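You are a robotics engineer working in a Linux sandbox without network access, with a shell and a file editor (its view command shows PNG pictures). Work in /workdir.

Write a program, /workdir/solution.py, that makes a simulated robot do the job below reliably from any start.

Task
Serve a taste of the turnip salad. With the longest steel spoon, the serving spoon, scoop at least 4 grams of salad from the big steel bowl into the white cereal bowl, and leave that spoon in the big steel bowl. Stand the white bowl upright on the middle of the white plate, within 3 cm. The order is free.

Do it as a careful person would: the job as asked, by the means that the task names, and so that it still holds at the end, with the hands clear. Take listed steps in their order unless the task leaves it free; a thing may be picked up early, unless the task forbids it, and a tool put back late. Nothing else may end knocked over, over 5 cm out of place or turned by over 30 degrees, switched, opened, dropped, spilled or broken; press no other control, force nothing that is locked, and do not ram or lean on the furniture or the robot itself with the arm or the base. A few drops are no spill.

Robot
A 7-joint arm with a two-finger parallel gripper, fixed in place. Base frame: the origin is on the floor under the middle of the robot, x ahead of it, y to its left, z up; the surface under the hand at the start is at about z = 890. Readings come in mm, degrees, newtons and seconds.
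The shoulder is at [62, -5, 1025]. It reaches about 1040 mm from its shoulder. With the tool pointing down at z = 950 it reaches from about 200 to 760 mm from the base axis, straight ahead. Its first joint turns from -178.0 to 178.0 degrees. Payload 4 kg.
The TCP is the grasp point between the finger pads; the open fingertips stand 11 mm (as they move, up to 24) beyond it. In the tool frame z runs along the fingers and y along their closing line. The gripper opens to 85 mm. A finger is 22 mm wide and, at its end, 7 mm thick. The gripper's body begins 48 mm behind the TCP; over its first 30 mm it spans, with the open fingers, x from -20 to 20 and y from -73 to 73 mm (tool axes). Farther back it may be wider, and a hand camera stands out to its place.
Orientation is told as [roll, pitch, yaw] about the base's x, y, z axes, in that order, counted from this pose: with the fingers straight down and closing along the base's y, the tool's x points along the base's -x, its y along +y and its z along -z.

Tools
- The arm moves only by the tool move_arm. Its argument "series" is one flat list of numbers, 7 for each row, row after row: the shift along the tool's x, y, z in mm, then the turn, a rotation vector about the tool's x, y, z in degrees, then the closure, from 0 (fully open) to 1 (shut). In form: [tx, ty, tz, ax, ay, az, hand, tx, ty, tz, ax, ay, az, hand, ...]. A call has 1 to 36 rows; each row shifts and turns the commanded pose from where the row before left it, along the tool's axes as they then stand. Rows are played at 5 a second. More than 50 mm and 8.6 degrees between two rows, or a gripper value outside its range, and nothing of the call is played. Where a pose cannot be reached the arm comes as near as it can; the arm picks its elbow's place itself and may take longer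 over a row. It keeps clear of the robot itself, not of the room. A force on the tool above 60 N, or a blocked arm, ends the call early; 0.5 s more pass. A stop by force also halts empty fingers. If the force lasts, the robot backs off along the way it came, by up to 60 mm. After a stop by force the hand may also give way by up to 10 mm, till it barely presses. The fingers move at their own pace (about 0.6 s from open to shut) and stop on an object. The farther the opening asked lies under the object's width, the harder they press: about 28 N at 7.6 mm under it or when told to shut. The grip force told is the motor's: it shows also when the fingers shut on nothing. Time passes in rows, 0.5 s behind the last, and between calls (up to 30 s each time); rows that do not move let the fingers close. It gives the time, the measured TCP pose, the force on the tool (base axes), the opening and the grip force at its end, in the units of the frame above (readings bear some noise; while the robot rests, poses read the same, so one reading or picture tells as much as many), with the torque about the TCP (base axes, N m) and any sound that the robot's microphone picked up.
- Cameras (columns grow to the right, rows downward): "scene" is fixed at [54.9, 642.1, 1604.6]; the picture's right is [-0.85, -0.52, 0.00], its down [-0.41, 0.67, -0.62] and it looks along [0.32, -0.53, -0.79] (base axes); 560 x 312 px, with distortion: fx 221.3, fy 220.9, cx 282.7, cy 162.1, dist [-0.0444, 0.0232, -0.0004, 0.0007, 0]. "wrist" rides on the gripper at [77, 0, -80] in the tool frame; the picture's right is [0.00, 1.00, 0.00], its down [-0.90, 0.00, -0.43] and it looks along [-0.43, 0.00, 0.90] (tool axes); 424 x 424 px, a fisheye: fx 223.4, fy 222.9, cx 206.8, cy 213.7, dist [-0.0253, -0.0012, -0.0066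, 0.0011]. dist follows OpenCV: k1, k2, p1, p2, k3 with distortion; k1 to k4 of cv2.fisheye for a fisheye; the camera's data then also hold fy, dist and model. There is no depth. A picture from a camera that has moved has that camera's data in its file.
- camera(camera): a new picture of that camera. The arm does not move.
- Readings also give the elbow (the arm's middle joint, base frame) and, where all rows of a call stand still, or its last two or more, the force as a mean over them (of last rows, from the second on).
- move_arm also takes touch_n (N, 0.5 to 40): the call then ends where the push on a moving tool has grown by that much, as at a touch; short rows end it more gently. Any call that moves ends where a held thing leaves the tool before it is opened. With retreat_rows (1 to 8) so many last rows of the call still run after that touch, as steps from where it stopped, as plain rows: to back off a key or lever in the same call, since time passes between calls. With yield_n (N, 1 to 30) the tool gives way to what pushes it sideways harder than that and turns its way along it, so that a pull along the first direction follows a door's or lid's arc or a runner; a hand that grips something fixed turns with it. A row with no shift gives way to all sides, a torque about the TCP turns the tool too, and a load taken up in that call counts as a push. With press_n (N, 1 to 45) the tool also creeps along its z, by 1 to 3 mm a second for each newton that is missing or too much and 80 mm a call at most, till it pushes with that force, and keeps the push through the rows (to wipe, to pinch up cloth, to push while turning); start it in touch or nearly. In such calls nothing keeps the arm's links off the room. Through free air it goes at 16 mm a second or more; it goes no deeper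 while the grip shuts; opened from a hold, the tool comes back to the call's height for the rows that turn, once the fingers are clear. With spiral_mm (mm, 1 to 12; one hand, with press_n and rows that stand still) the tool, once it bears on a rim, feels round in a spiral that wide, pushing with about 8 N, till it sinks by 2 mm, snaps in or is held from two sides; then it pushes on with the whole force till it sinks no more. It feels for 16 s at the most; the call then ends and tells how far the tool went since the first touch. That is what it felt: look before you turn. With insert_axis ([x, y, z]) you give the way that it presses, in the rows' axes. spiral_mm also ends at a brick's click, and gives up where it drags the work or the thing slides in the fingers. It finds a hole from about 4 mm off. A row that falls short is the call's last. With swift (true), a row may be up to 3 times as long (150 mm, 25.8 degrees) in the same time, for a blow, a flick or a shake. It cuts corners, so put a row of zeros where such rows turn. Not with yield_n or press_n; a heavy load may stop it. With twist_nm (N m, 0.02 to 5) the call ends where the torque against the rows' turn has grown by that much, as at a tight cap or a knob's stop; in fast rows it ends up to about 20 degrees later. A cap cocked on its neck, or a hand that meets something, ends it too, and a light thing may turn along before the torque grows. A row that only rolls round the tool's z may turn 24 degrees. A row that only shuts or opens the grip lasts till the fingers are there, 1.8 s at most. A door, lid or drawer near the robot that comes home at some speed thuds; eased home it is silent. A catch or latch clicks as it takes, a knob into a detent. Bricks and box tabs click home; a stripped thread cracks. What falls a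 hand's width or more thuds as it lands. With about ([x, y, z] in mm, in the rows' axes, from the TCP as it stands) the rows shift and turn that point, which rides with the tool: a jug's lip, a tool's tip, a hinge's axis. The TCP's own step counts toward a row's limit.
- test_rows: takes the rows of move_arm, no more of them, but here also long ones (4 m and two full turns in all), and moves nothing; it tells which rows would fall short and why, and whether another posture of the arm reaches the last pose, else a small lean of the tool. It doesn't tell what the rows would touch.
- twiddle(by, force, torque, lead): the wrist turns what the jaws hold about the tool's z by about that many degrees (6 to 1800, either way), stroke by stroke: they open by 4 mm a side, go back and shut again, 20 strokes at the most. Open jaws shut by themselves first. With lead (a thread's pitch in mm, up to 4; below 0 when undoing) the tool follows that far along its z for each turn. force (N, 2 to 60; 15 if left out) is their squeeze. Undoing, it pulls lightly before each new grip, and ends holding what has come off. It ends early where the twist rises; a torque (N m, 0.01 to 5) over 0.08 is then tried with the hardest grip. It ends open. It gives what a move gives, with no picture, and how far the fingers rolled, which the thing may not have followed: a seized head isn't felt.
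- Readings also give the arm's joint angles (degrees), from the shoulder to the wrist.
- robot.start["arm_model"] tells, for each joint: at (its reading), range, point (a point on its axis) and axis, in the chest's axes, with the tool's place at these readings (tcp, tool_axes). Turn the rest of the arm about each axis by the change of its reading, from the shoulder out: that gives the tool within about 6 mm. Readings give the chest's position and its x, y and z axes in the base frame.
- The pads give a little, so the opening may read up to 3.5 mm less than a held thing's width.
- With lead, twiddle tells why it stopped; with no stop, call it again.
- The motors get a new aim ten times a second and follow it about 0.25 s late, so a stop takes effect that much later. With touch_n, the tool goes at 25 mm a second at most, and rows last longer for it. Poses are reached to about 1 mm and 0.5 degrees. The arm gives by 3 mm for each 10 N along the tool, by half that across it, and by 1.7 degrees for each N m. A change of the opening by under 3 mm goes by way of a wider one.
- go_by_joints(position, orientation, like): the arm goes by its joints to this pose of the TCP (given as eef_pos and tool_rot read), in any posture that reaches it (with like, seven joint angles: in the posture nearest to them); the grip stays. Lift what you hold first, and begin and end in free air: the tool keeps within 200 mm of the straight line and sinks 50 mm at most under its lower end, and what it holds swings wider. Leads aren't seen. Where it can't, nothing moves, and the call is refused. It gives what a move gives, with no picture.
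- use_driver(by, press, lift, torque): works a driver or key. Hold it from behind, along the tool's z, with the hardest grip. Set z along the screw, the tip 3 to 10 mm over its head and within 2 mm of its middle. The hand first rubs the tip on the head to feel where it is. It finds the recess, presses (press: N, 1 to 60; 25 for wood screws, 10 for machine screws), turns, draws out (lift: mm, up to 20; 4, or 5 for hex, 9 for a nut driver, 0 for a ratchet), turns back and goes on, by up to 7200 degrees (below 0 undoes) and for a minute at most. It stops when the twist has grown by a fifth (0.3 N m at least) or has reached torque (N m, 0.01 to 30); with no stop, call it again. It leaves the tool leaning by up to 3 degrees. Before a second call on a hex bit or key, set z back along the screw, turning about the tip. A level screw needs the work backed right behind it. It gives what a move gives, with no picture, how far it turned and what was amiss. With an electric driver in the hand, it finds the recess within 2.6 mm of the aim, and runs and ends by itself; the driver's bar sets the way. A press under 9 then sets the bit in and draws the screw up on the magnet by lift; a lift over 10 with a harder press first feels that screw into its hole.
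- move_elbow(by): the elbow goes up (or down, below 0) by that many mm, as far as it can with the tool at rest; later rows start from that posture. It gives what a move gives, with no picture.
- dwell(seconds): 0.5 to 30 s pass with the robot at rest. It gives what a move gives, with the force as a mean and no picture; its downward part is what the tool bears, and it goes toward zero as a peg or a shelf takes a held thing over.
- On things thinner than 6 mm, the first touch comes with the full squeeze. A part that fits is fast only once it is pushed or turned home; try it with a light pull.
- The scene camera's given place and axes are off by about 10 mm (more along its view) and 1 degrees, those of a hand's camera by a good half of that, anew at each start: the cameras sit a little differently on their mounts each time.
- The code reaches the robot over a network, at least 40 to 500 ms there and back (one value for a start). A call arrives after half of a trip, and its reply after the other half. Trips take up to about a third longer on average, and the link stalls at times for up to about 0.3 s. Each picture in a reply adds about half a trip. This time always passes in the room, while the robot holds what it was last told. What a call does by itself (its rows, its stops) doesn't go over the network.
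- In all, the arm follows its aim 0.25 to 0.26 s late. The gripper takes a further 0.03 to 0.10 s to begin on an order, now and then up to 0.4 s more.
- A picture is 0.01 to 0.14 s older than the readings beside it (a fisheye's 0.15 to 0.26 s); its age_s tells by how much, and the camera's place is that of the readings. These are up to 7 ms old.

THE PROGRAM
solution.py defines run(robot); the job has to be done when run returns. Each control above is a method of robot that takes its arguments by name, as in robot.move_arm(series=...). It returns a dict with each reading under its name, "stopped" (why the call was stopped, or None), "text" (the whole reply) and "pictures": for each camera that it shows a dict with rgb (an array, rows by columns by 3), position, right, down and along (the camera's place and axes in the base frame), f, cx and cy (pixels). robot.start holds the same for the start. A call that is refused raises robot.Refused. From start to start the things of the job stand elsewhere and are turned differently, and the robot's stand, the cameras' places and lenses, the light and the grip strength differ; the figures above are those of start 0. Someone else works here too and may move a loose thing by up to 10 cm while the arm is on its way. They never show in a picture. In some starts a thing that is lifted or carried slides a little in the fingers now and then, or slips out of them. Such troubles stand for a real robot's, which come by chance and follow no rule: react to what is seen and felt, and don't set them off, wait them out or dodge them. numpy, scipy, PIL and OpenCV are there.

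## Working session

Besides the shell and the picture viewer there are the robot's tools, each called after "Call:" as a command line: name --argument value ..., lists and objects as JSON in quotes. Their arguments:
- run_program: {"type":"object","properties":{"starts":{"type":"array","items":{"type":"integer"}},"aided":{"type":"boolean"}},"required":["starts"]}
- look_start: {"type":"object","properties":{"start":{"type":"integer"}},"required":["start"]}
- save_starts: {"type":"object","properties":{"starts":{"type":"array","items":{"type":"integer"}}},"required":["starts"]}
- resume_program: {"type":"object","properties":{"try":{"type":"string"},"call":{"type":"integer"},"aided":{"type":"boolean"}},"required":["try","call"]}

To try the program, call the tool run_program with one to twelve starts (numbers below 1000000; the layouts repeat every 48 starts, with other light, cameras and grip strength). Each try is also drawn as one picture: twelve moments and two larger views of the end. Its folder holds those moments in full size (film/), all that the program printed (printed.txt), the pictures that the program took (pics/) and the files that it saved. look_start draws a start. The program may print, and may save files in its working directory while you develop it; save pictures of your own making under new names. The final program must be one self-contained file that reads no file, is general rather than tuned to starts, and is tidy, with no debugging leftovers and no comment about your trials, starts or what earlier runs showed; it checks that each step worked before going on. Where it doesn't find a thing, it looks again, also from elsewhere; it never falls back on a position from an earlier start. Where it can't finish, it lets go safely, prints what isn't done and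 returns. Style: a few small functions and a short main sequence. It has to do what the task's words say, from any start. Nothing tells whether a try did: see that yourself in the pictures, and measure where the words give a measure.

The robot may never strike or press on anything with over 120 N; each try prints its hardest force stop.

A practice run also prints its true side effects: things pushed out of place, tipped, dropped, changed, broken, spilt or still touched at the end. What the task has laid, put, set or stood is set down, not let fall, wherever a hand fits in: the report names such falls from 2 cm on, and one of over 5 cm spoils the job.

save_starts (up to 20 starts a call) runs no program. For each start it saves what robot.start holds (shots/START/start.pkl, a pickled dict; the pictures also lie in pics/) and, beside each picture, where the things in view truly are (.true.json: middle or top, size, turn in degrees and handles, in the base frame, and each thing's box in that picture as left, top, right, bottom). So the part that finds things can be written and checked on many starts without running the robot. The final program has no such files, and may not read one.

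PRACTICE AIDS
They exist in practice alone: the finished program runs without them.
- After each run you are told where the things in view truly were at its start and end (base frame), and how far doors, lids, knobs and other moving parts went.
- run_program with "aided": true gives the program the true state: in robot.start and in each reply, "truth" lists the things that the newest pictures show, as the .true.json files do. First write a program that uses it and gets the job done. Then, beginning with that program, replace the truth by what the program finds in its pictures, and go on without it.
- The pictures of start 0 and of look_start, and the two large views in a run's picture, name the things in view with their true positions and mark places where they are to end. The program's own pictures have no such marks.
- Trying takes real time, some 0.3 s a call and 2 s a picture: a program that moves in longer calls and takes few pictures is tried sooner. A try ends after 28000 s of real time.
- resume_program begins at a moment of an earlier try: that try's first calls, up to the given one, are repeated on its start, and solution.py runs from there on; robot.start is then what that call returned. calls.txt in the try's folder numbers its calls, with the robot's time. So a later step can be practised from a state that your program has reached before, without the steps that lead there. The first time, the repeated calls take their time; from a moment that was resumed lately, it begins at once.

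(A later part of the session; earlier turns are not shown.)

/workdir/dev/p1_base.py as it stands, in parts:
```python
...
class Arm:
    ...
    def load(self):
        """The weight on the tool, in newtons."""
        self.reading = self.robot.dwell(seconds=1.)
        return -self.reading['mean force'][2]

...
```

```bash
cd /workdir; sed -n 480,1000p solution.py
```

```text
ASTRIDE = 26.
# side: 0 with the camera toward the head, 180 toward the handle's end.
Grip = namedtuple('Grip', 'along side lean roll')
SKEW_GRIPS = tuple(Grip(NECK, side, lean, roll)
                   for side in (0, 180) for lean in range(0, 51, 10) for roll in range(-35, 36, 5))


def square_grips(roll):
    """The grips that are square to a spoon with this roll, the best first."""
    return tuple(Grip(PINCH, side, lean, -roll if side else roll) for lean in (30, 35, 40, 45, 20, 50, 10, 55)
                 for side in (0, 180) if lean <= 45 or not side)


def grip_pose(grip):
    """The tool in the spoon's frame, astride the handle, the lowest fingertip on the table."""
    axes, pinch = tool(*grip[1:]), on_handle(grip.along)
    lowest = 11 * abs(axes[2, 0]) + (ASTRIDE / 2 + 7) * abs(axes[2, 1])
    return Pose(pinch + ((pinch[2] - lowest) / -axes[2, 2] - FINGERTIP) * axes[:, 2], axes)


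@cache
def wrist_points(grips):
    return np.array([wrist(grip_pose(grip)) for grip in grips])


def spare_reach(spoon, grips):
    """By how much each grip is within the arm's reach, with room to rise, and within the last joint's range."""
    turned = wrapped(yaw_of(spoon) - bearing(spoon.p) + np.array([grip.side for grip in grips]))
    spare = WRIST_RANGE - np.linalg.norm(spoon.at(wrist_points(grips)) + 45 * UP - SHOULDER, axis=1)
    return np.where(np.abs(turned) < 125, spare, -1000)


def plan_slide(spoon, clearance):
    """The best way to slide the spoon to where a square grip reaches it: the grip and the place, or two Nones."""
    here, effort = spare_reach(spoon, SKEW_GRIPS), np.array([abs(grip.roll) + 0.1 * grip.lean for grip in SKEW_GRIPS])
    start, plans = np.array([*spoon.p[:2], yaw_of(spoon)]), []
    for move in np.array([*product(span(0, 120, 30), span(0, 120, 30), span(0, 60, 10))]):
        way = [lying(*start + part * move) for part in (0.25, 0.5, 0.75, 1)]
        room = min(clearance(pose.at(spoon_outline(0))).min() for pose in way)
        efforts = np.where(np.minimum(here, spare_reach(way[-1], SKEW_GRIPS)) > 0, effort, np.inf)
        if room > 10 and np.isfinite(efforts.min()) and move.any():
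            gain = min(spare_reach(way[-1], square_grips(0)).max(), 50) + 0.7 * min(room, 30)
            cost = efforts.min() + np.linalg.norm(move * [0.05, 0.05, 0.1]) - gain
            plans.append((cost, SKEW_GRIPS[efforts.argmin()], way[-1]))
    return min(plans, key=lambda plan: plan[0])[1:] if plans else (None, None)


# ---------------------------------------------------------------- finding things

def overview(angle):
    """The tool pose for a wide look over the table at this bearing."""
    angle = np.clip(angle, -110., MOST_LEFT)
    return Pose(around(angle, 335, 320), tool(angle, 10))


def get_ready(arm):
    """Turn the camera to the outside, where the last joint has room both ways."""
    start = bearing(arm.pose.p)
    if not any(arm.jump(overview(angle)) for angle in (start, 0.7 * start, 0.4 * start, start + 20, start - 20)):
        raise Unfinished('the arm finds no way into its working posture')


def rim_of(places, vessel):
    return places[vessel] + vessel.height * UP


def look_down_on(arm, places, vessel):
    yaw, lean = (-60, 0) if radius(places[vessel]) < 450 else (0, 8)
    return arm.look(vantage(rim_of(places, vessel), 290, yaw, lean))


def survey(arm):
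    """Where the two bowls and the plate stand. Looks at a doubtful one from above, and to either side for the rest."""
    places, scores, inspected = {}, dict.fromkeys(VESSELS, 0.3), []
    sweep = [bearing(arm.pose.p) + side for side in (0, 35, -35, 70, -70)]
    while min(scores.values()) < 0.6:
        doubtful = [vessel for vessel, place in places.items()
                    if scores[vessel] < 0.6 and all(np.linalg.norm(place - other) > 60 for other in inspected)]
        if doubtful:
            inspected.append(places[doubtful[0]])
            view = look_down_on(arm, places, doubtful[0])
        elif sweep:
            view = arm.look(overview(sweep.pop(0)))
        else:
            break
        sightings = [spot_vessel(view, vessel, view.pose.p, 420) for vessel in VESSELS]
        for vessel, (place, score) in zip(VESSELS, sightings):
            unrivalled = all(score >= rival or np.linalg.norm(place - at) > 60 for at, rival in sightings)
            if unrivalled and score > scores[vessel]:
                places[vessel], scores[vessel] = place, score
    if min(scores.values()) < 0.45:
        raise Unfinished(f'the {min(scores, key=scores.get).name} is not to be found')
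    return places


def calibrate(arm, places):
    """Learn how the camera sits on the hand, by looking at the white bowl from three sides."""
    for _ in range(3):
        locate(arm, places, WHITE_BOWL)
        views = [arm.look(vantage(rim_of(places, WHITE_BOWL), distance, yaw, 0))
                 for distance, yaw in ((200, -80), (320, 45), (200, 85))]
        mount, misfit = fit_mount(views, places)
        if misfit < 1.3:
            arm.mount = mount
            return
    raise Unfinished('the camera could not be calibrated')


def stands_there(view, places, vessel, within):
    """Whether a view of a part of the vessel has it within this much of its place. If elsewhere, notes the place."""
    place, score = spot_vessel(view, vessel, places[vessel], 120)
    if np.linalg.norm(place - places[vessel]) < within:
        return score > 0.03
    if score > 0.2:
        places[vessel] = place
    return False


def locate(arm, places, vessel):
    """Correct a vessel's place by a look from right above it, and give that view; search if it is not there."""
    for _ in range(4):
        view = look_down_on(arm, places, vessel)
        before, (places[vessel], score) = places[vessel], spot_vessel(view, vessel, places[vessel], 120)
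        if score < 0.45:
            places.update(survey(arm))
        elif np.linalg.norm(places[vessel] - before) < 25:
            return view
    raise Unfinished(f'the {vessel.name} is lost from view')


def find_spoon(arm, places, near):
    """The serving spoon on the table. Looks where it was last seen, if anywhere, and then all over."""
    middle = np.mean([bearing(place) for place in places.values()])
    spots = [around(middle + side, distance) for distance, side in
             ((790, 0), (790, 22), (790, -22), (560, 0), (560, 30), (560, -30), (380, 20), (380, -20))]
    for spot in ([] if near is None else [near]) + spots:
        lean = 20 if radius(spot) > 600 else 0
        spoon, score = spot_spoon(arm.look(vantage(spot, 390, 0, lean)), spot, 230)
        for _ in range(2):
            if score < 0.35:
                break
            before, (spoon, score) = spoon, spot_spoon(arm.look(vantage(spoon.p, 300, 0, lean)), spoon.p, 110)
            if score > 0.47 and np.linalg.norm(spoon.p - before.p) < 30:
                return spoon
    raise Unfinished('the serving spoon is not to be found')


# ---------------------------------------------------------------- taking the spoon

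def holds_spoon(arm):
    """Whether the fingers have the handle by its edges; on its flats, or empty, they close further."""
    return 6.5 < arm.opening < 16


def let_go(arm, opening):
    """Open the fingers this far, draw them clear and open them fully."""
    arm.grip(opening)
    clear = arm.pose.shifted(-35 * arm.pose.R[:, 2] + 10 * UP)
    arm.go(clear, in_reach(clear.shifted(35 * UP)), step=20)
    arm.grip(85)


def still_there(arm, spoon):
    """Whether a look from where the hand is shows the spoon at this pose."""
    seen, score = refit(arm.look(), spoon)
    return np.linalg.norm(seen.p - spoon.p) < 15 and score > 0.4


def pinch_spoon(arm, spoon, grip):
    """Go down astride the handle until a finger feels the table, and grip. False if the spoon is not there."""
    astride = spoon @ grip_pose(grip)
    arm.travel(in_reach(astride.shifted(75 * UP)))
    arm.grip(ASTRIDE)
    if not (arm.go(astride.shifted(28 * UP), step=5, touch_n=4) and still_there(arm, spoon)):
        return False
    arm.go(astride.shifted(-7 * UP), step=2.5, touch_n=3)
    on_table = arm.measured.p[2] < astride.p[2] + 5
    arm.shift(2 * UP)
    if not (on_table and still_there(arm, spoon)):
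        return False
    arm.grip(0)
    return True


def slide_spoon(arm, spoon):
    """Slide the spoon over the table toward where a square grip reaches it. Gives its new place, or None."""
    view = arm.look(vantage(around(bearing(spoon.p), radius(spoon.p) - 70), 400, 0, 18))
    grip, goal = plan_slide(spoon, clearance_map(view, spoon))
    if not grip:
        return None
    gripped = pinch_spoon(arm, spoon, grip) and arm.opening > 1.5
    if gripped:
        arm.shift(3 * UP)
        arm.go(goal @ spoon.inverse() @ arm.pose, step=5, swing=2, touch_n=6)
        arm.shift(-2 * UP)
    let_go(arm, ASTRIDE)
    return goal.p if gripped else None


def look_for_roll(arm, spoon):
    """The spoon's roll, seen along it from the end that is nearer to the robot."""
    head = spoon.at(HEAD)
    view = arm.look(vantage(head, 215, (yaw_of(spoon) - bearing(head) + 90) % 180 - 90, 35))
    return spoon_roll(view, spoon)


def lift_spoon(arm, places, spoon, grip):
    """Bring the spoon over the steel bowl. Gives its pose in the tool's frame, or None with the hand clear."""
    if pinch_spoon(arm, spoon, grip) and holds_spoon(arm):
        gripped, roll = arm.pose, -grip.roll if grip.side else grip.roll
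        axes, pinch = turn('x', roll), on_handle(PINCH)
        held = arm.measured.inverse() @ spoon @ Pose(pinch - axes @ pinch, axes)
        arm.shift(12 * UP, step=4, rest=1)
        if holds_spoon(arm):
            arm.go(*[in_reach(gripped.shifted(height * UP)) for height in (70, 130, 190)], step=18)
        if holds_spoon(arm):
            view = hold_over_bowl(arm, places, held)
            if holds_spoon(arm):
                return regauge(arm, view, held)
        if arm.opening > 1.5:
            put_back(arm, gripped)
    let_go(arm, ASTRIDE)
    return None


def put_back(arm, gripped):
    """Lay a spoon that has rolled over in the fingers back where it was gripped."""
    arm.travel(in_reach(gripped.shifted(max(arm.pose.p[2] - gripped.p[2], 12) * UP)), step=18, swing=4)
    arm.go(gripped.shifted(12 * UP), step=5, touch_n=4)
    arm.go(gripped.shifted(2 * UP), step=3, touch_n=3)


def fetch_spoon(arm, places, near):
    """Find the spoon and pick it up. Gives its pose in the tool's frame.

    A spoon that no square grip reaches is slid nearer first, or if that cannot be done, gripped a little askew.
    """
    skew = 0
    for _ in range(12):
        spoon = find_spoon(arm, places, near)
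        roll = look_for_roll(arm, spoon) if spare_reach(spoon, square_grips(0)).max() > -25 else 0
        grips = square_grips(roll) + square_grips(roll - skew) + square_grips(roll + skew)
        grip = next((grip for grip, spare in zip(grips, spare_reach(spoon, grips)) if spare > 0), None)
        if grip:
            near, held = spoon.p, lift_spoon(arm, places, spoon, grip)
            if held:
                return held
        elif (near := slide_spoon(arm, spoon)) is None:
            near, skew = spoon.p, min(skew + 4, 12)
    raise Unfinished('the serving spoon could not be picked up')


def check_hold(arm):
    """Raise Slipped if the fingers are shut on nothing."""
    if arm.opening < 1.5:
        raise Slipped


def hold_over_bowl(arm, places, held):
    """Carry the spoon over the steel bowl, and look down."""
    view = arm.look(vantage(rim_of(places, SALAD_BOWL), 265, -90 if held.R[0, 0] > 0 else 90, 15))
    check_hold(arm)
    return view


def regauge(arm, view, held):
    """The spoon's pose in the tool's frame after its head may have tipped down between the fingertips."""
    def tipped(aside, tip):
        return arm.measured @ Pose(np.array([0, aside, 0]), turn('y', tip * held.R[1, 1])) @ held

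    spoon, score = fit_spoon([view], tipped, [0], span(18, 24, 2))
    return arm.measured.inverse() @ spoon if score > 0.3 else held


# ---------------------------------------------------------------- serving

# Paths of the spoon's tip: how far ahead of a bowl's middle, how high over the table, and the pitch, head down.
SCOOP = [(-45, 100, 50), (-10, 53, 47), (20, 32, 43), (47, 28, 38), (60, 60, 30), (65, 96, 19), (58, 138, 7),
         (50, 180, -3), (42, 212, -6)]
CARRY = (42, 195, -6)
POUR = [(42, 125, -4), (25, 60, 30), (8, 42, 62), (0, 45, 80)]
LAY = [(72, 190, 15), (72, 110, 22), (72, 35, 22)]
# Square millimetres of the white bowl's floor that about 7 g of salad cover.
ENOUGH = 1500


def spoon_heading(place):
    """The spoon points to the robot's right at a bowl, and inward where the wrist would else be too far left."""
    limit = MOST_LEFT + 9
    room = radius(place) * np.sin(np.radians(limit - bearing(place)))
    return min(bearing(place) - 90, limit - 180 + np.degrees(np.arcsin(np.clip(room / 270, 0, 1))))


def along_path(held, place, path):
    """The tool poses that lead the spoon's tip along a path at the bowl that stands at this place."""
    yaw = spoon_heading(place)
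    return [pitched(place + ahead * heading(yaw) + height * UP, TIP, yaw, pitch) @ held.inverse()
            for ahead, height, pitch in path]


def lay_in_bowl(arm, places, held):
    """Lay the spoon into the steel bowl, its head on the salad and its handle on the rim."""
    for _ in range(5):
        if stands_there(hold_over_bowl(arm, places, held), places, SALAD_BOWL, 15):
            above, low, under = along_path(held, places[SALAD_BOWL], LAY)
            if arm.go(above) and arm.go(low, step=5, touch_n=3):
                arm.go(under, step=2.5, touch_n=2.5)
                return let_go(arm, 36)
            check_hold(arm)
    raise Unfinished('the spoon could not be laid into the steel bowl')


def spot_in_bowl(arm, places):
    """The pose of the spoon resting in the steel bowl, and its score. Two views tell how deep its head lies."""
    for _ in range(2):
        bowl, yaw = places[SALAD_BOWL], spoon_heading(places[SALAD_BOWL])
        above = vantage(resting(bowl, yaw, 25, 0, 70).p, 240, yaw - bearing(bowl), 5)
        view = arm.look(above)
        if stands_there(view, places, SALAD_BOWL, 8):
            break
        locate(arm, places, SALAD_BOWL)
    aside = arm.look(above.shifted((110 if radius(bowl) < 400 else -110) * heading(bearing(bowl))))
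    spoon, score = fit_spoon([view, aside], partial(resting, bowl),
                             span(yaw, 16, 2), span(16, 42, 7), span(0, 30, 5), span(60, 15, 10), seeds=8)
    return spoon, score


def take_from_bowl(arm, spoon, widest):
    """Grip the resting spoon deep in the fingers, near its head. Gives its pose in the tool's frame.

    The handle widens toward its end, so an opening over widest means that the grip is too far from the head.
    """
    deep = spoon @ Pose(on_handle(SCOOPING), tool(0, 30))
    arm.go(deep.shifted(-55 * deep.R[:, 2]))
    arm.grip(40)
    arm.go(deep, step=5, touch_n=4)
    arm.grip(0)
    if not holds_spoon(arm) or arm.opening > widest:
        raise Slipped
    return arm.measured.inverse() @ spoon


def scoop(arm, places, held, aside):
    """Push the head under the salad, this far beside its middle, and raise it level. True if nothing was in the way."""
    bowl = places[SALAD_BOWL]
    entry, *path = along_path(held, bowl + aside * heading(spoon_heading(bowl) + 90), SCOOP)
    done = arm.go(entry, step=15, swing=5) and arm.go(*path, step=8, swing=3, rest=3)
    check_hold(arm)
    return done


def pour(arm, places, held):
    """Carry the spoonful to the white bowl and, if that is seen under it, tip it in."""
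    for _ in range(3):
        above, level, *tipping = along_path(held, places[WHITE_BOWL], [CARRY] + POUR)
        arrived = arm.travel(above, step=18, swing=4) and arm.go(level, step=12)
        check_hold(arm)
        if arrived and stands_there(arm.look(), places, WHITE_BOWL, 12):
            arm.go(*tipping, step=12, swing=5, rest=4)
            arm.go(*tipping[-2::-1], level, above, step=20)
            return
        arm.go(above)


def salad_area(view, bowl):
    """How many square millimetres the salad covers in the white bowl."""
    grid = level_grid(bowl, 12, 50, 1.)
    covered = (np.linalg.norm(grid - bowl, axis=-1) < 50) & (view.paleness(view.colours(grid)) < 0.35)
    return covered.sum()


def serve(arm, places):
    """Scoop salad into the white bowl until there is enough, and leave the spoon in the steel bowl."""
    spoon, lost_at, served, furrows = None, None, False, cycle((0, 28, -28))
    locate(arm, places, SALAD_BOWL)
    for attempt in range(8):
        try:
            if spoon:
                held = take_from_bowl(arm, spoon, widest=9.7 + 0.25 * attempt)
                if scoop(arm, places, held, next(furrows)):
                    pour(arm, places, held)
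            else:
                held = fetch_spoon(arm, places, lost_at)
            lay_in_bowl(arm, places, held)
            lost_at = None
        except Slipped:
            lost_at = around(bearing(arm.pose.p), radius(arm.pose.p))
            let_go(arm, 36)
        if spoon:
            view = locate(arm, places, WHITE_BOWL)
            served = salad_area(view, places[WHITE_BOWL]) > ENOUGH
        spoon, score = spot_in_bowl(arm, places)
        if score < (0.2 if lost_at is None else 0.3):  # a spoon that was just laid there needs less proof
            spoon = None
        elif served:
            return
    raise Unfinished('the spoon is not in the steel bowl' if served else 'the white bowl holds too little salad')


# ---------------------------------------------------------------- the white bowl

BOWL_LIFT = 60.


def rim_grip(place):
    """The tool pose that pinches the wall of a white bowl standing here: on its left, or if far, its near side."""
    yaw = bearing(place) + np.interp(radius(place), [400, 600], [0, 80])
    axes = tool(yaw, 0, -19)
    return Pose(place + 73 * heading(yaw + 90) + WHITE_BOWL.height * UP + 10 * axes[:, 2], axes)


def lift_bowl(arm, places):
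    """Pinch the white bowl's wall and raise it a little. False if the bowl is not there or does not come along."""
    pinch = rim_grip(places[WHITE_BOWL])
    arm.grip(42)
    arm.travel(pinch.shifted(-100 * pinch.R[:, 2]))
    for pose, pace in ((pinch.shifted(-48 * pinch.R[:, 2]), {}), (pinch, {'step': 5, 'touch_n': 6})):
        if not (arm.go(pose, **pace) and stands_there(arm.look(), places, WHITE_BOWL, 8)):
            return False
    arm.grip(0)
    arm.shift(BOWL_LIFT * UP, step=6)
    return arm.opening > 1.5


def set_down(arm):
    """Lower what is held until it touches, and on until the hand no longer bears it."""
    arm.shift((TABLE + 20 - arm.pose.p[2]) * UP, step=3, touch_n=3)
    for _ in range(8):
        if arm.load() < 0.6:
            break
        arm.shift(-1.2 * UP)


def holds_bowl(arm):
    """Whether the bowl hangs level: as it slides down the fingers close, and as it tilts they are pried apart."""
    return 9 < arm.opening < 14


def carry_to_plate(arm, places):
    """Carry the white bowl in short stretches and set it on the plate. Set it back if it sags or that is not seen."""
    home = arm.pose
    for _ in range(2):
        path = arm.arc(rim_grip(places[PLATE]).shifted(BOWL_LIFT * UP))
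        while path and holds_bowl(arm):
            arm.go(*path[:2], step=12, swing=3)
            del path[:2]
        if not holds_bowl(arm):
            break
        if stands_there(arm.look(), places, PLATE, 8):
            set_down(arm)
            return True
    if arm.opening > 1.5:
        arm.shift(25 * UP, step=8)
        arm.go(*arm.arc(home.shifted(25 * UP)), step=12, swing=3)
        set_down(arm)
    return False


def stand_on_plate(arm, places):
    """Stand the white bowl on the middle of the plate."""
    for _ in range(5):
        locate(arm, places, PLATE)
        locate(arm, places, WHITE_BOWL)
        placed = lift_bowl(arm, places) and carry_to_plate(arm, places)
        let_go(arm, 42)
        if placed:
            view = locate(arm, places, PLATE)
            places[WHITE_BOWL], score = spot_vessel(view, WHITE_BOWL, places[PLATE], 120)
            if score > 0.45 and np.linalg.norm(places[WHITE_BOWL] - places[PLATE]) < 22:
                return
    raise Unfinished('the white bowl is not on the middle of the plate')


def run(robot):
    arm = Arm(robot)
    try:
        get_ready(arm)
        places = survey(arm)
        calibrate(arm, places)
    except (Unfinished, robot.Refused) as trouble:
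        print(f'Nothing is done: {trouble}.')
        return
    for job, step in (('Serving the salad', serve), ('Standing the white bowl on the plate', stand_on_plate)):
        try:
            step(arm, places)
        except (Unfinished, robot.Refused) as trouble:
            print(f'{job} is not done: {trouble}.')
            if arm.closure == 1 and arm.opening > 1.5:
                set_down(arm)
            let_go(arm, 42)
```

Call:
run_program --starts '[340,341,342,343,344,345,346,347,348,349,350,351]' --aided false

```text
start 340: the program ran to its end; ended at 273 s after 140 calls; force stops 0; side effects: none; picture: runs/026_start340/film.png
truly, at the start (base frame, mm): serving spoon middle [750.0, 521.0, 901.0], turned -149.0 degrees; steel salad bowl middle [336.0, 6.0, 953.0], turned -92.0 degrees; cereal bowl middle [316.0, 256.0, 924.0], turned -171.0 degrees; side plate middle [265.0, 592.0, 900.0], turned 95.0 degrees; measuring tablespoon middle [532.0, 213.0, 900.0], turned 38.0 degrees; black spatula middle [628.0, 108.0, 896.0], turned 6.0 degrees; small glass prep bowl middle [549.0, 311.0, 913.0], turned 170.0 degrees; measuring teaspoon middle [659.0, 198.0, 897.0], turned 15.0 degrees
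truly, at the end (base frame, mm): serving spoon middle [333.0, 61.0, 991.0], turned -89.0 degrees; steel salad bowl middle [336.0, 6.0, 953.0], turned -92.0 degrees; cereal bowl middle [268.0, 595.0, 930.0], turned -64.0 degrees; side plate middle [265.0, 592.0, 900.0], turned 95.0 degrees; small glass prep bowl middle [453.0, 420.0, 913.0], turned 90.0 degrees; small glass prep bowl middle [464.0, 523.0, 913.0], turned 130.0 degrees; small glass prep bowl middle [549.0, 311.0, 913.0], turned 170.0 degrees

start 341: the program ran to its end; ended at 316 s after 181 calls; force stops 0; side effects: none; picture: runs/026_start341/film.png
truly, at the start (base frame, mm): serving spoon middle [636.0, 503.0, 901.0], turned -121.0 degrees; steel salad bowl middle [368.0, 28.0, 953.0], turned 90.0 degrees; cereal bowl middle [340.0, 255.0, 924.0], turned 5.0 degrees; side plate middle [263.0, 495.0, 900.0], turned 72.0 degrees; measuring tablespoon middle [532.0, 213.0, 900.0], turned 38.0 degrees; black spatula middle [628.0, 108.0, 896.0], turned 6.0 degrees; small glass prep bowl middle [549.0, 311.0, 913.0], turned 170.0 degrees; measuring teaspoon middle [659.0, 198.0, 897.0], turned 15.0 degrees
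truly, at the end (base frame, mm): steel salad bowl middle [368.0, 28.0, 953.0], turned 90.0 degrees; cereal bowl middle [267.0, 498.0, 930.0], turned 84.0 degrees; side plate middle [263.0, 495.0, 900.0], turned 72.0 degrees; small glass prep bowl middle [453.0, 420.0, 913.0], turned 90.0 degrees; small glass prep bowl middle [464.0, 523.0, 913.0], turned 130.0 degrees; small glass prep bowl middle [549.0, 311.0, 913.0], turned 170.0 degrees; measuring tablespoon middle [532.0, 213.0, 900.0], turned 38.0 degrees
truly, parts that move: processor spindle turns from 0 (shut) to 360 (open) degrees: 0 at the start, 0 to 0 on the way, 0 at the end

start 342: the program ran to its end; ended at 376 s after 185 calls; force stops 0; side effects: none; picture: runs/026_start342/film.png
truly, at the start (base frame, mm): serving spoon middle [669.0, 565.0, 901.0], turned -75.0 degrees; steel salad bowl middle [302.0, -6.0, 953.0], turned -140.0 degrees; cereal bowl middle [246.0, 330.0, 924.0], turned 177.0 degrees; side plate middle [260.0, 636.0, 900.0], turned 75.0 degrees; measuring tablespoon middle [532.0, 263.0, 900.0], turned 38.0 degrees; small glass prep bowl middle [549.0, 361.0, 913.0], turned 170.0 degrees; small glass prep bowl middle [453.0, 470.0, 913.0], turned 90.0 degrees; measuring teaspoon middle [659.0, 248.0, 897.0], turned 15.0 degrees; black spatula middle [628.0, 158.0, 896.0], turned 6.0 degrees; small glass prep bowl middle [464.0, 573.0, 913.0], turned 130.0 degrees
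truly, at the end (base frame, mm): serving spoon middle [300.0, 52.0, 989.0], turned -91.0 degrees; steel salad bowl middle [302.0, -6.0, 953.0], turned -140.0 degrees; cereal bowl middle [260.0, 638.0, 930.0], turned -90.0 degrees; side plate middle [260.0, 636.0, 900.0], turned 75.0 degrees; small glass prep bowl middle [453.0, 470.0, 913.0], turned 90.0 degrees; small glass prep bowl middle [464.0, 573.0, 913.0], turned 130.0 degrees; small glass prep bowl middle [549.0, 361.0, 913.0], turned 170.0 degrees
truly, parts that move: processor spindle turns from 0 (shut) to 360 (open) degrees: 0 at the start, 0 to 0 on the way, 0 at the end

start 343: the program ran to its end; ended at 348 s after 175 calls; force stops 0; side effects: none; picture: runs/026_start343/film.png
truly, at the start (base frame, mm): serving spoon middle [698.0, 524.0, 901.0], turned -78.0 degrees; steel salad bowl middle [368.0, 28.0, 953.0], turned 90.0 degrees; cereal bowl middle [275.0, 281.0, 924.0], turned 45.0 degrees; side plate middle [279.0, 623.0, 900.0], turned -92.0 degrees; measuring tablespoon middle [532.0, 213.0, 900.0], turned 38.0 degrees; small glass prep bowl middle [549.0, 311.0, 913.0], turned 170.0 degrees; black spatula middle [628.0, 108.0, 896.0], turned 6.0 degrees; measuring teaspoon middle [659.0, 198.0, 897.0], turned 15.0 degrees; small glass prep bowl middle [453.0, 420.0, 913.0], turned 90.0 degrees
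truly, at the end (base frame, mm): serving spoon middle [361.0, 81.0, 987.0], turned -84.0 degrees; steel salad bowl middle [368.0, 28.0, 953.0], turned 90.0 degrees; cereal bowl middle [281.0, 625.0, 930.0], turned 143.0 degrees; side plate middle [279.0, 623.0, 900.0], turned -92.0 degrees; small glass prep bowl middle [464.0, 523.0, 913.0], turned 130.0 degrees; small glass prep bowl middle [453.0, 420.0, 913.0], turned 90.0 degrees; small glass prep bowl middle [549.0, 311.0, 913.0], turned 170.0 degrees
truly, parts that move: processor spindle turns from 0 (shut) to 360 (open) degrees: 0 at the start, 0 to 0 on the way, 0 at the end

start 344: the program ran to its end; ended at 304 s after 160 calls; force stops 0; side effects: none; picture: runs/026_start344/film.png
truly, at the start (base frame, mm): serving spoon middle [661.0, 548.0, 901.0], turned -60.0 degrees; steel salad bowl middle [368.0, 28.0, 953.0], turned 90.0 degrees; cereal bowl middle [320.0, 270.0, 924.0], turned 90.0 degrees; side plate middle [251.0, 496.0, 900.0], turned -91.0 degrees; measuring tablespoon middle [532.0, 213.0, 900.0], turned 38.0 degrees; black spatula middle [628.0, 108.0, 896.0], turned 6.0 degrees; small glass prep bowl middle [549.0, 311.0, 913.0], turned 170.0 degrees; measuring teaspoon middle [659.0, 198.0, 897.0], turned 15.0 degrees
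truly, at the end (base frame, mm): serving spoon middle [363.0, 84.0, 991.0], turned -83.0 degrees; steel salad bowl middle [368.0, 28.0, 953.0], turned 90.0 degrees; cereal bowl middle [255.0, 498.0, 930.0], turned 166.0 degrees; side plate middle [251.0, 496.0, 900.0], turned -91.0 degrees; small glass prep bowl middle [453.0, 420.0, 913.0], turned 90.0 degrees; small glass prep bowl middle [464.0, 523.0, 913.0], turned 130.0 degrees; small glass prep bowl middle [549.0, 311.0, 913.0], turned 170.0 degrees; measuring tablespoon middle [532.0, 213.0, 900.0], turned 38.0 degrees

start 345: the program ran to its end; ended at 259 s after 140 calls; force stops 0; side effects: none; picture: runs/026_start345/film.png
truly, at the start (base frame, mm): serving spoon middle [685.0, 458.0, 901.0], turned 100.0 degrees; steel salad bowl middle [368.0, 28.0, 953.0], turned 90.0 degrees; cereal bowl middle [264.0, 274.0, 924.0], turned 26.0 degrees; side plate middle [290.0, 540.0, 900.0], turned 90.0 degrees; measuring tablespoon middle [532.0, 213.0, 900.0], turned 38.0 degrees; black spatula middle [628.0, 108.0, 896.0], turned 6.0 degrees
truly, at the end (base frame, mm): serving spoon middle [364.0, 82.0, 987.0], turned -84.0 degrees; steel salad bowl middle [368.0, 28.0, 953.0], turned 90.0 degrees; cereal bowl middle [292.0, 540.0, 930.0], turned 116.0 degrees; side plate middle [290.0, 540.0, 900.0], turned 90.0 degrees; small glass prep bowl middle [453.0, 420.0, 913.0], turned 90.0 degrees; small glass prep bowl middle [464.0, 523.0, 913.0], turned 130.0 degrees; small glass prep bowl middle [549.0, 311.0, 913.0], turned 170.0 degrees; measuring tablespoon middle [532.0, 213.0, 900.0], turned 38.0 degrees
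truly, parts that move: processor spindle turns from 0 (shut) to 360 (open) degrees: 0 at the start, 0 to 0 on the way, 0 at the end

start 346: the program ran to its end; ended at 287 s after 147 calls; force stops 0; side effects: none; picture: runs/026_start346/film.png
truly, at the start (base frame, mm): serving spoon middle [746.0, 479.0, 901.0], turned 177.0 degrees; steel salad bowl middle [368.0, 28.0, 953.0], turned 90.0 degrees; cereal bowl middle [310.0, 270.0, 924.0], turned -179.0 degrees; side plate middle [277.0, 474.0, 900.0], turned 4.0 degrees; small glass prep bowl middle [453.0, 420.0, 913.0], turned 90.0 degrees; small glass prep bowl middle [549.0, 311.0, 913.0], turned 170.0 degrees; small glass prep bowl middle [464.0, 523.0, 913.0], turned 130.0 degrees; measuring tablespoon middle [532.0, 213.0, 900.0], turned 38.0 degrees
truly, at the end (base frame, mm): serving spoon middle [360.0, 82.0, 988.0], turned -85.0 degrees; steel salad bowl middle [368.0, 28.0, 953.0], turned 90.0 degrees; cereal bowl middle [281.0, 475.0, 930.0], turned -110.0 degrees; side plate middle [277.0, 474.0, 900.0], turned 4.0 degrees; small glass prep bowl middle [453.0, 420.0, 913.0], turned 90.0 degrees; small glass prep bowl middle [464.0, 523.0, 913.0], turned 130.0 degrees; small glass prep bowl middle [549.0, 311.0, 913.0], turned 170.0 degrees; measuring tablespoon middle [532.0, 213.0, 900.0], turned 38.0 degrees
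truly, parts that move: processor spindle turns from 0 (shut) to 360 (open) degrees: 0 at the start, 0 to 0 on the way, 0 at the end

start 347: the program ran to its end; ended at 315 s after 163 calls; force stops 0; side effects: none; picture: runs/026_start347/film.png
truly, at the start (base frame, mm): serving spoon middle [723.0, 519.0, 901.0], turned -79.0 degrees; steel salad bowl middle [418.0, 28.0, 953.0], turned 90.0 degrees; cereal bowl middle [320.0, 270.0, 924.0], turned 53.0 degrees; side plate middle [309.0, 553.0, 900.0], turned 3.0 degrees
truly, at the end (base frame, mm): serving spoon middle [418.0, 82.0, 992.0], turned -84.0 degrees; steel salad bowl middle [418.0, 28.0, 953.0], turned 90.0 degrees; cereal bowl middle [310.0, 554.0, 930.0], turned 153.0 degrees; side plate middle [309.0, 553.0, 900.0], turned 3.0 degrees; small glass prep bowl middle [503.0, 420.0, 913.0], turned 90.0 degrees; small glass prep bowl middle [514.0, 523.0, 913.0], turned 130.0 degrees; small glass prep bowl middle [599.0, 311.0, 913.0], turned 170.0 degrees; measuring tablespoon middle [582.0, 213.0, 900.0], turned 38.0 degrees
truly, parts that move: processor spindle turns from 0 (shut) to 360 (open) degrees: 0 at the start, 0 to 0 on the way, 0 at the end

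start 348: the program ran to its end; ended at 262 s after 136 calls; force stops 0; side effects: none; picture: runs/026_start348/film.png
truly, at the start (base frame, mm): serving spoon middle [720.0, 430.0, 901.0], turned 98.0 degrees; steel salad bowl middle [418.0, 28.0, 953.0], turned 90.0 degrees; cereal bowl middle [353.0, 248.0, 924.0], turned -3.0 degrees; side plate middle [318.0, 625.0, 900.0], turned 180.0 degrees; small glass prep bowl middle [503.0, 420.0, 913.0], turned 90.0 degrees; measuring tablespoon middle [582.0, 213.0, 900.0], turned 38.0 degrees; small glass prep bowl middle [599.0, 311.0, 913.0], turned 170.0 degrees; small glass prep bowl middle [514.0, 523.0, 913.0], turned 130.0 degrees
truly, at the end (base frame, mm): steel salad bowl middle [418.0, 28.0, 953.0], turned 90.0 degrees; cereal bowl middle [321.0, 628.0, 930.0], turned 106.0 degrees; side plate middle [318.0, 625.0, 900.0], turned 180.0 degrees; small glass prep bowl middle [514.0, 523.0, 913.0], turned 130.0 degrees; small glass prep bowl middle [503.0, 420.0, 913.0], turned 90.0 degrees; small glass prep bowl middle [599.0, 311.0, 913.0], turned 170.0 degrees

start 349: the program ran to its end; ended at 336 s after 172 calls; force stops 0; side effects: none; picture: runs/026_start349/film.png
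truly, at the start (base frame, mm): serving spoon middle [668.0, 580.0, 901.0], turned -80.0 degrees; steel salad bowl middle [368.0, 78.0, 953.0], turned 90.0 degrees; cereal bowl middle [271.0, 344.0, 924.0], turned -178.0 degrees; side plate middle [261.0, 677.0, 900.0], turned -83.0 degrees; small glass prep bowl middle [453.0, 470.0, 913.0], turned 90.0 degrees; measuring tablespoon middle [532.0, 263.0, 900.0], turned 38.0 degrees; small glass prep bowl middle [549.0, 361.0, 913.0], turned 170.0 degrees
truly, at the end (base frame, mm): serving spoon middle [350.0, 133.0, 995.0], turned -76.0 degrees; steel salad bowl middle [368.0, 78.0, 953.0], turned 90.0 degrees; cereal bowl middle [262.0, 680.0, 930.0], turned -86.0 degrees; side plate middle [261.0, 677.0, 900.0], turned -83.0 degrees; small glass prep bowl middle [464.0, 573.0, 913.0], turned 130.0 degrees; small glass prep bowl middle [453.0, 470.0, 913.0], turned 90.0 degrees; small glass prep bowl middle [549.0, 361.0, 913.0], turned 170.0 degrees
truly, parts that move: processor spindle turns from 0 (shut) to 360 (open) degrees: 0 at the start, 0 to 0 on the way, 0 at the end

start 350: the program ran to its end; ended at 345 s after 147 calls; force stops 0; side effects: none; picture: runs/026_start350/film.png
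truly, at the start (base frame, mm): serving spoon middle [670.0, 430.0, 901.0], turned 98.0 degrees; steel salad bowl middle [333.0, -47.0, 953.0], turned 11.0 degrees; cereal bowl middle [295.0, 284.0, 924.0], turned -16.0 degrees; side plate middle [268.0, 566.0, 900.0], turned -7.0 degrees
truly, at the end (base frame, mm): serving spoon middle [341.0, 10.0, 987.0], turned -99.0 degrees; steel salad bowl middle [333.0, -47.0, 953.0], turned 11.0 degrees; cereal bowl middle [270.0, 567.0, 930.0], turned 85.0 degrees; side plate middle [268.0, 566.0, 900.0], turned -7.0 degrees; small glass prep bowl middle [453.0, 420.0, 913.0], turned 90.0 degrees; small glass prep bowl middle [464.0, 523.0, 913.0], turned 130.0 degrees; small glass prep bowl middle [549.0, 311.0, 913.0], turned 170.0 degrees; measuring tablespoon middle [532.0, 213.0, 900.0], turned 38.0 degrees

start 351: the program ran to its end; ended at 276 s after 141 calls; force stops 0; side effects: none; picture: runs/026_start351/film.png
truly, at the start (base frame, mm): serving spoon middle [607.0, 519.0, 901.0], turned -90.0 degrees; steel salad bowl middle [368.0, 28.0, 953.0], turned 90.0 degrees; cereal bowl middle [268.0, 268.0, 924.0], turned 90.0 degrees; side plate middle [290.0, 540.0, 900.0], turned 90.0 degrees; measuring tablespoon middle [532.0, 213.0, 900.0], turned 38.0 degrees; black spatula middle [628.0, 108.0, 896.0], turned 6.0 degrees
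truly, at the end (base frame, mm): serving spoon middle [360.0, 80.0, 987.0], turned -84.0 degrees; steel salad bowl middle [368.0, 28.0, 953.0], turned 90.0 degrees; cereal bowl middle [293.0, 542.0, 930.0], turned -177.0 degrees; side plate middle [290.0, 540.0, 900.0], turned 90.0 degrees; small glass prep bowl middle [453.0, 420.0, 913.0], turned 90.0 degrees; small glass prep bowl middle [464.0, 523.0, 913.0], turned 130.0 degrees; small glass prep bowl middle [549.0, 311.0, 913.0], turned 170.0 degrees; measuring tablespoon middle [532.0, 213.0, 900.0], turned 38.0 degrees
truly, parts that move: processor spindle turns from 0 (shut) to 360 (open) degrees: 0 at the start, 0 to 0 on the way, 0 at the end
```

```bash
cd /workdir; for s in 340 341 342 343 344 345 346 347 348 349 350 351; do d=runs/026_start$s; echo "$s printed: [$(cat $d/printed.txt)] pics: $(ls $d/pics/*.png | wc -l)"; done; ls runs/026_start341 runs/026_start341/film; ls runs/026_start341/pics | tail -6; head -5 runs/026_start341/calls.txt | cut -c1-250
```

```text
340 printed: [] pics: 31
341 printed: [] pics: 40
342 printed: [] pics: 40
343 printed: [] pics: 39
344 printed: [] pics: 35
345 printed: [] pics: 31
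346 printed: [] pics: 33
347 printed: [] pics: 36
348 printed: [] pics: 30
349 printed: [] pics: 37
350 printed: [] pics: 33
351 printed: [] pics: 31
runs/026_start341:
calls.txt
film
film.png
pics
printed.txt
solution.py

runs/026_start341/film:
00_0s.png
01_21s.png
02_43s.png
03_69s.png
04_86s.png
05_104s.png
06_125s.png
07_151s.png
08_191s.png
09_234s.png
10_282s.png
11_316s.png
188_wrist.json
188_wrist.png
202_wrist.json
202_wrist.png
213_wrist.json
213_wrist.png
1 8.3 s go_by_joints
2 9.0 s move_arm
3 9.8 s move_arm
4 9.8 s camera
5 14.9 s move_arm
```

View /workdir/runs/026_start341/film.png

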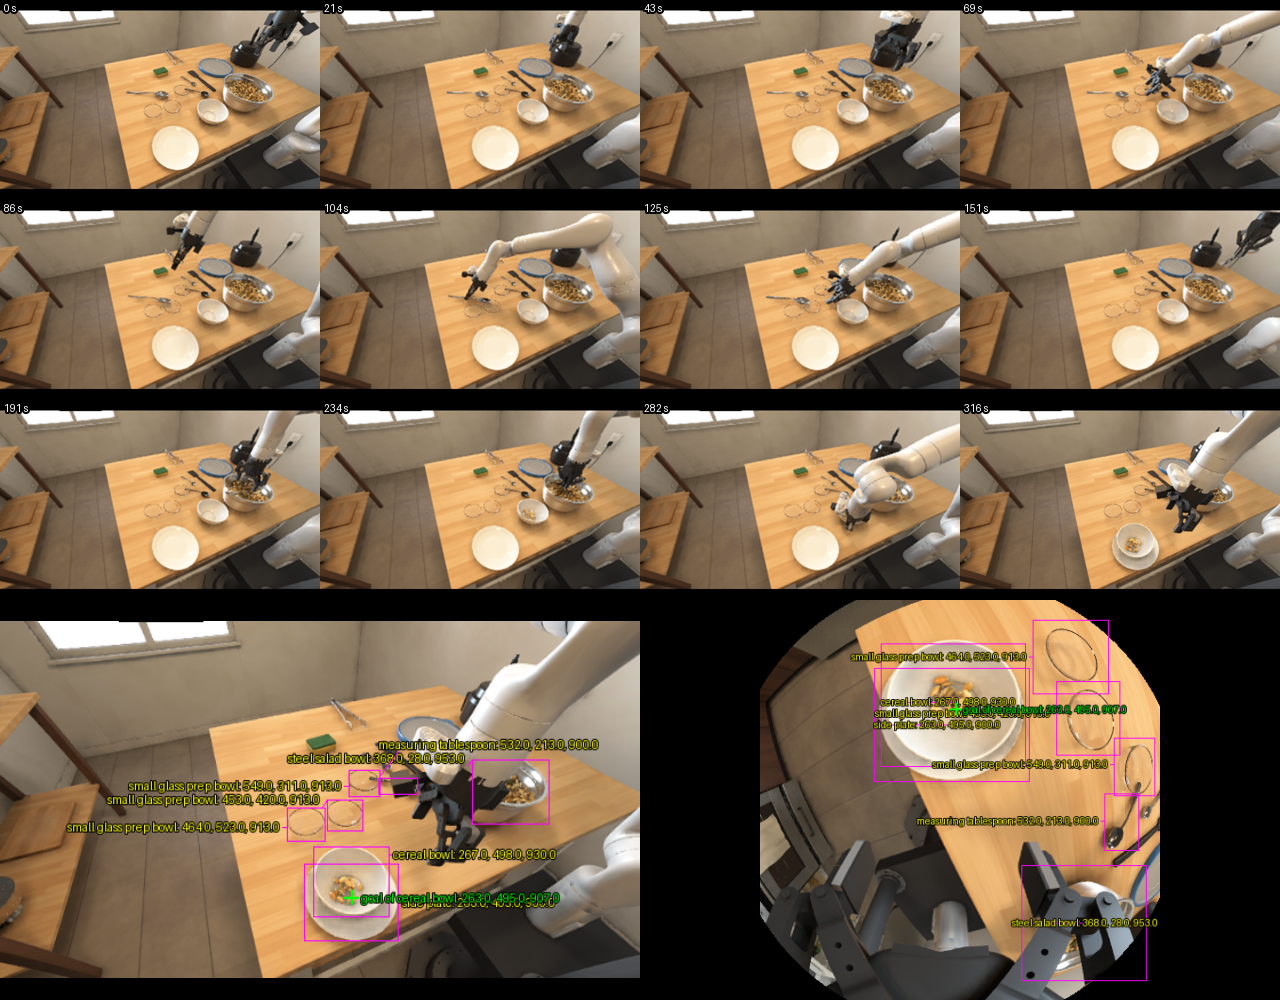

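```bash
cd /workdir/dev; mkdir -p out; cat > check.py <<'EOF'
"""Montages of a final-build run: the last look into the steel bowl and the last look at the white bowl."""
import sys, glob, json, re
import numpy as np, cv2
run = sys.argv[1]
dirs = sorted(glob.glob(f'/workdir/runs/{run}_start*'))
a, b = [], []
for d in dirs:
    s = d.split('start')[-1]
    pics = sorted(p for p in glob.glob(d + '/pics/*_wrist.png'))
    pos = [np.array(json.load(open(p[:-4] + '.json'))['position']) for p in pics]
    # last picture whose camera is over the steel bowl side (small y), then the one before it
    last = max(i for i, p in enumerate(pos) if p[1] < 120 and i > 8)
    im = cv2.imread(pics[last - 1])[30:330, 57:357]
    im = cv2.resize(im, (330, 330), interpolation=cv2.INTER_CUBIC)
    cv2.putText(im, s, (4, 20), 0, 0.7, (0, 255, 255), 2); a.append(im)
    im = cv2.imread(pics[-1])[45:175, 142:272]
    im = cv2.resize(im, (330, 330), interpolation=cv2.INTER_CUBIC)
    cv2.putText(im, s, (4, 20), 0, 0.7, (0, 0, 255), 2); b.append(im)
for name, ims in (('spoon', a), ('bowl', b)):
    while len(ims) % 4: ims.append(np.zeros_like(ims[0]))
    cv2.imwrite(f'out/{name}_{run}.png', np.vstack([np.hstack(ims[i:i + 4]) for i in range(0, len(ims), 4)]))
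EOF
python check.py 026
```

```text
(no output)
```

View /workdir/dev/out/bowl_026.png

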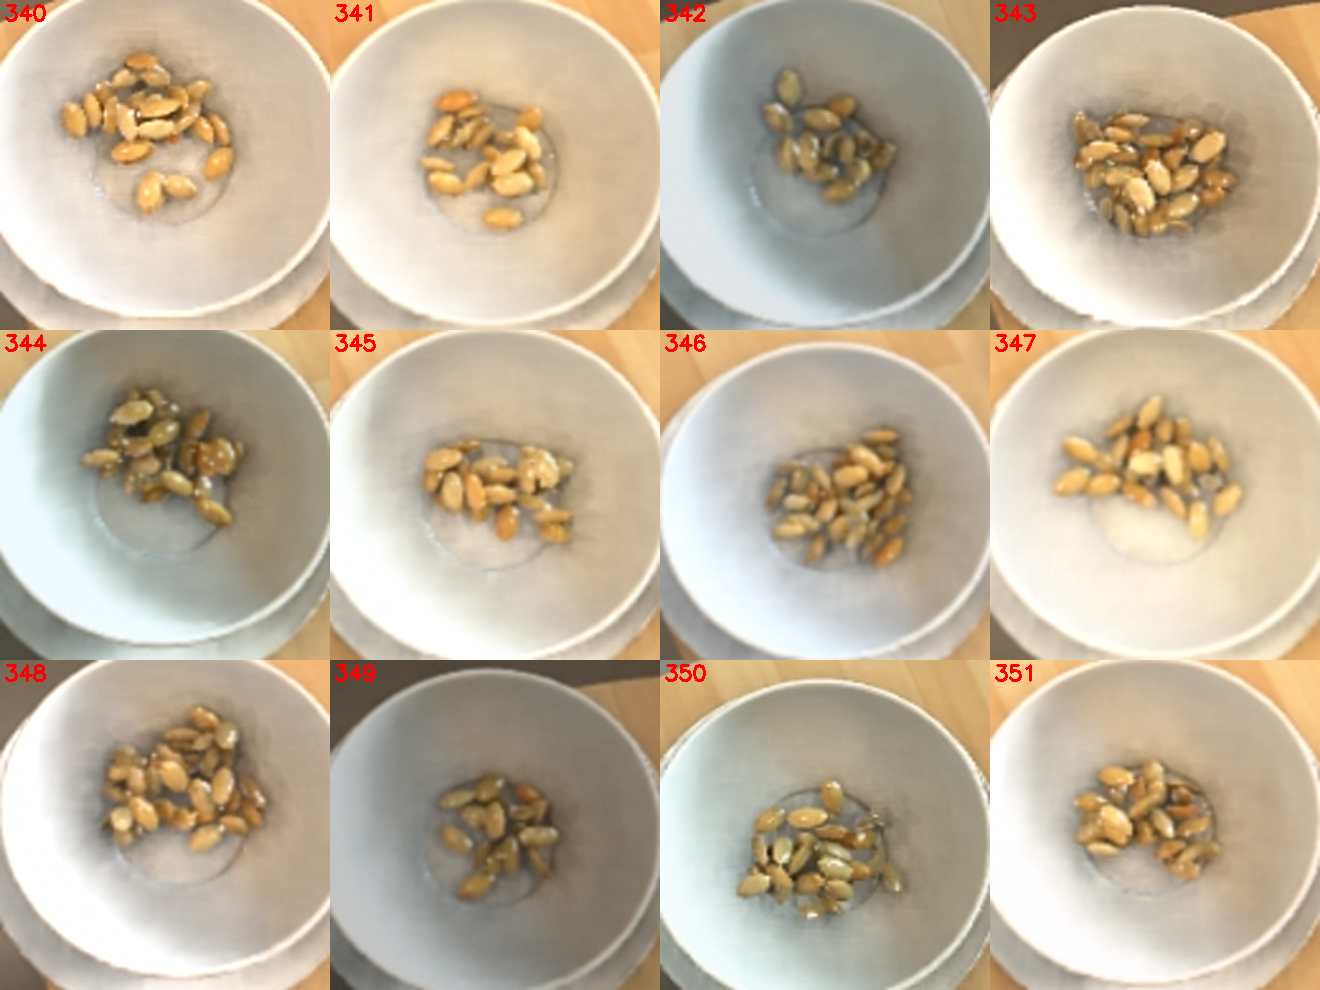

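View /workdir/dev/out/spoon_026.png

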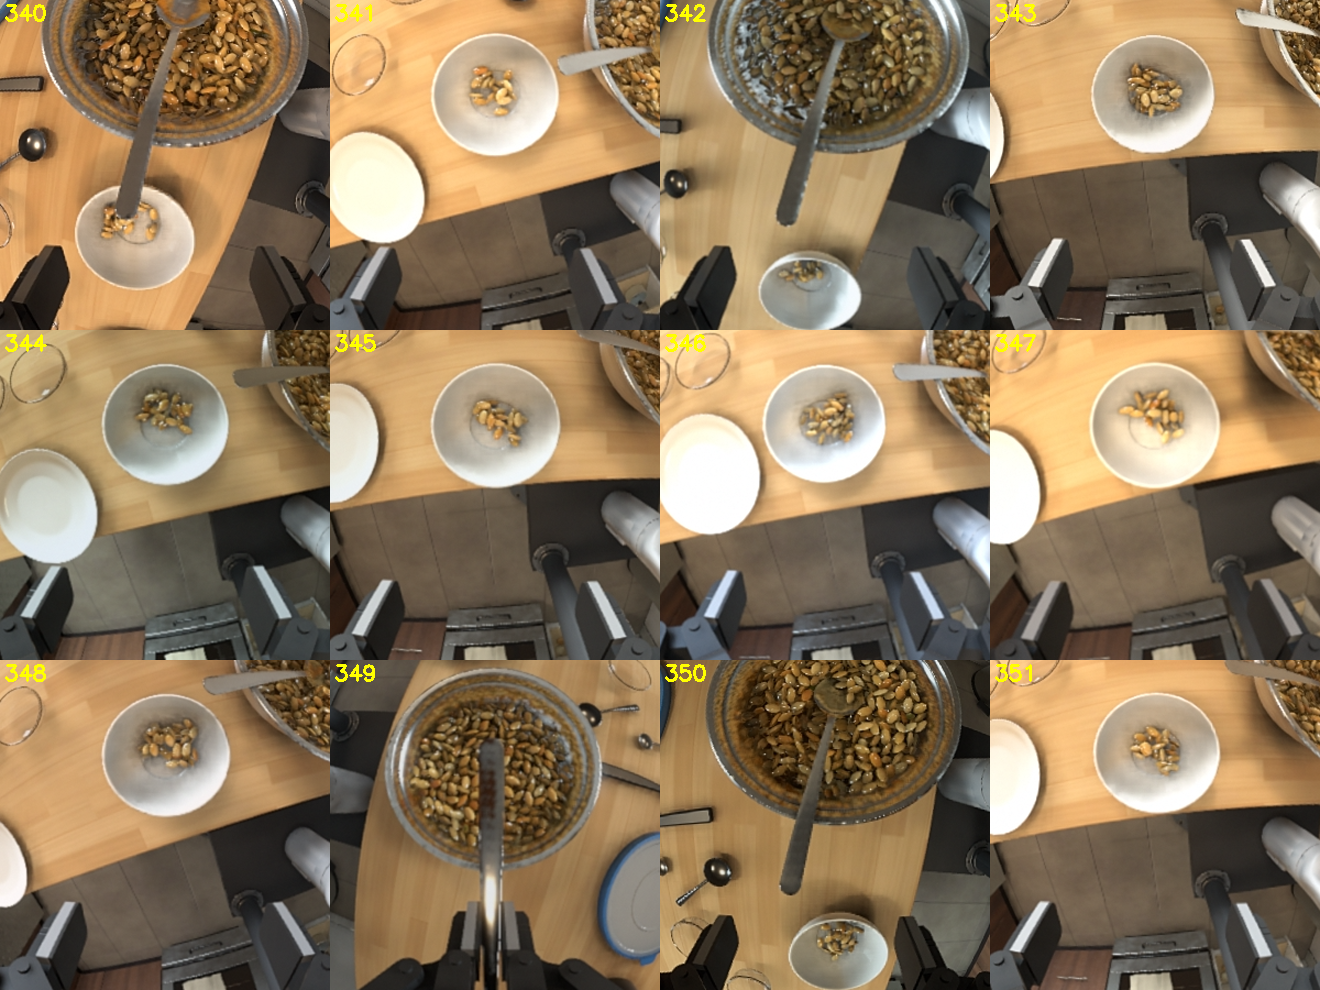

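```bash
cd /workdir/dev; cat > allpics.py <<'EOF'
"""Contact sheet of the wrist pictures of one try, from the calibration on."""
import sys, glob
import numpy as np, cv2
d = glob.glob(f'/workdir/runs/{sys.argv[1]}_start{sys.argv[2]}')[0]
first = int(sys.argv[3]) if len(sys.argv) > 3 else 6
pics = sorted(glob.glob(d + '/pics/*_wrist.png'))[first:]
ims = []
for p in pics:
    im = cv2.resize(cv2.imread(p)[0:360, 32:392], (190, 190), interpolation=cv2.INTER_AREA)
    cv2.putText(im, p.split('/')[-1][:3], (3, 14), 0, 0.5, (0, 255, 255), 2); ims.append(im)
while len(ims) % 7: ims.append(np.zeros_like(ims[0]))
cv2.imwrite(f'out/all_{sys.argv[2]}.png', np.vstack([np.hstack(ims[i:i + 7]) for i in range(0, len(ims), 7)]))
EOF
for s in 341 342 343 344 347 348 349 350 346; do python allpics.py 026 $s 5; done; cat ../runs/026_start341/pics/213_wrist.json | head -c 600
```

```text
{"position": [247.4, 457.0, 1195.3], "right": [0.9267, -0.3758, 0.001], "down": [-0.3588, -0.884, 0.2997], "along": [-0.1117, -0.2782, -0.954], "f": 223.4, "cx": 206.8, "cy": 213.7, "fy": 222.9, "dist": [-0.0253, -0.0012, -0.0066, 0.0011], "model": "fisheye", "age_s": 0.24}
```

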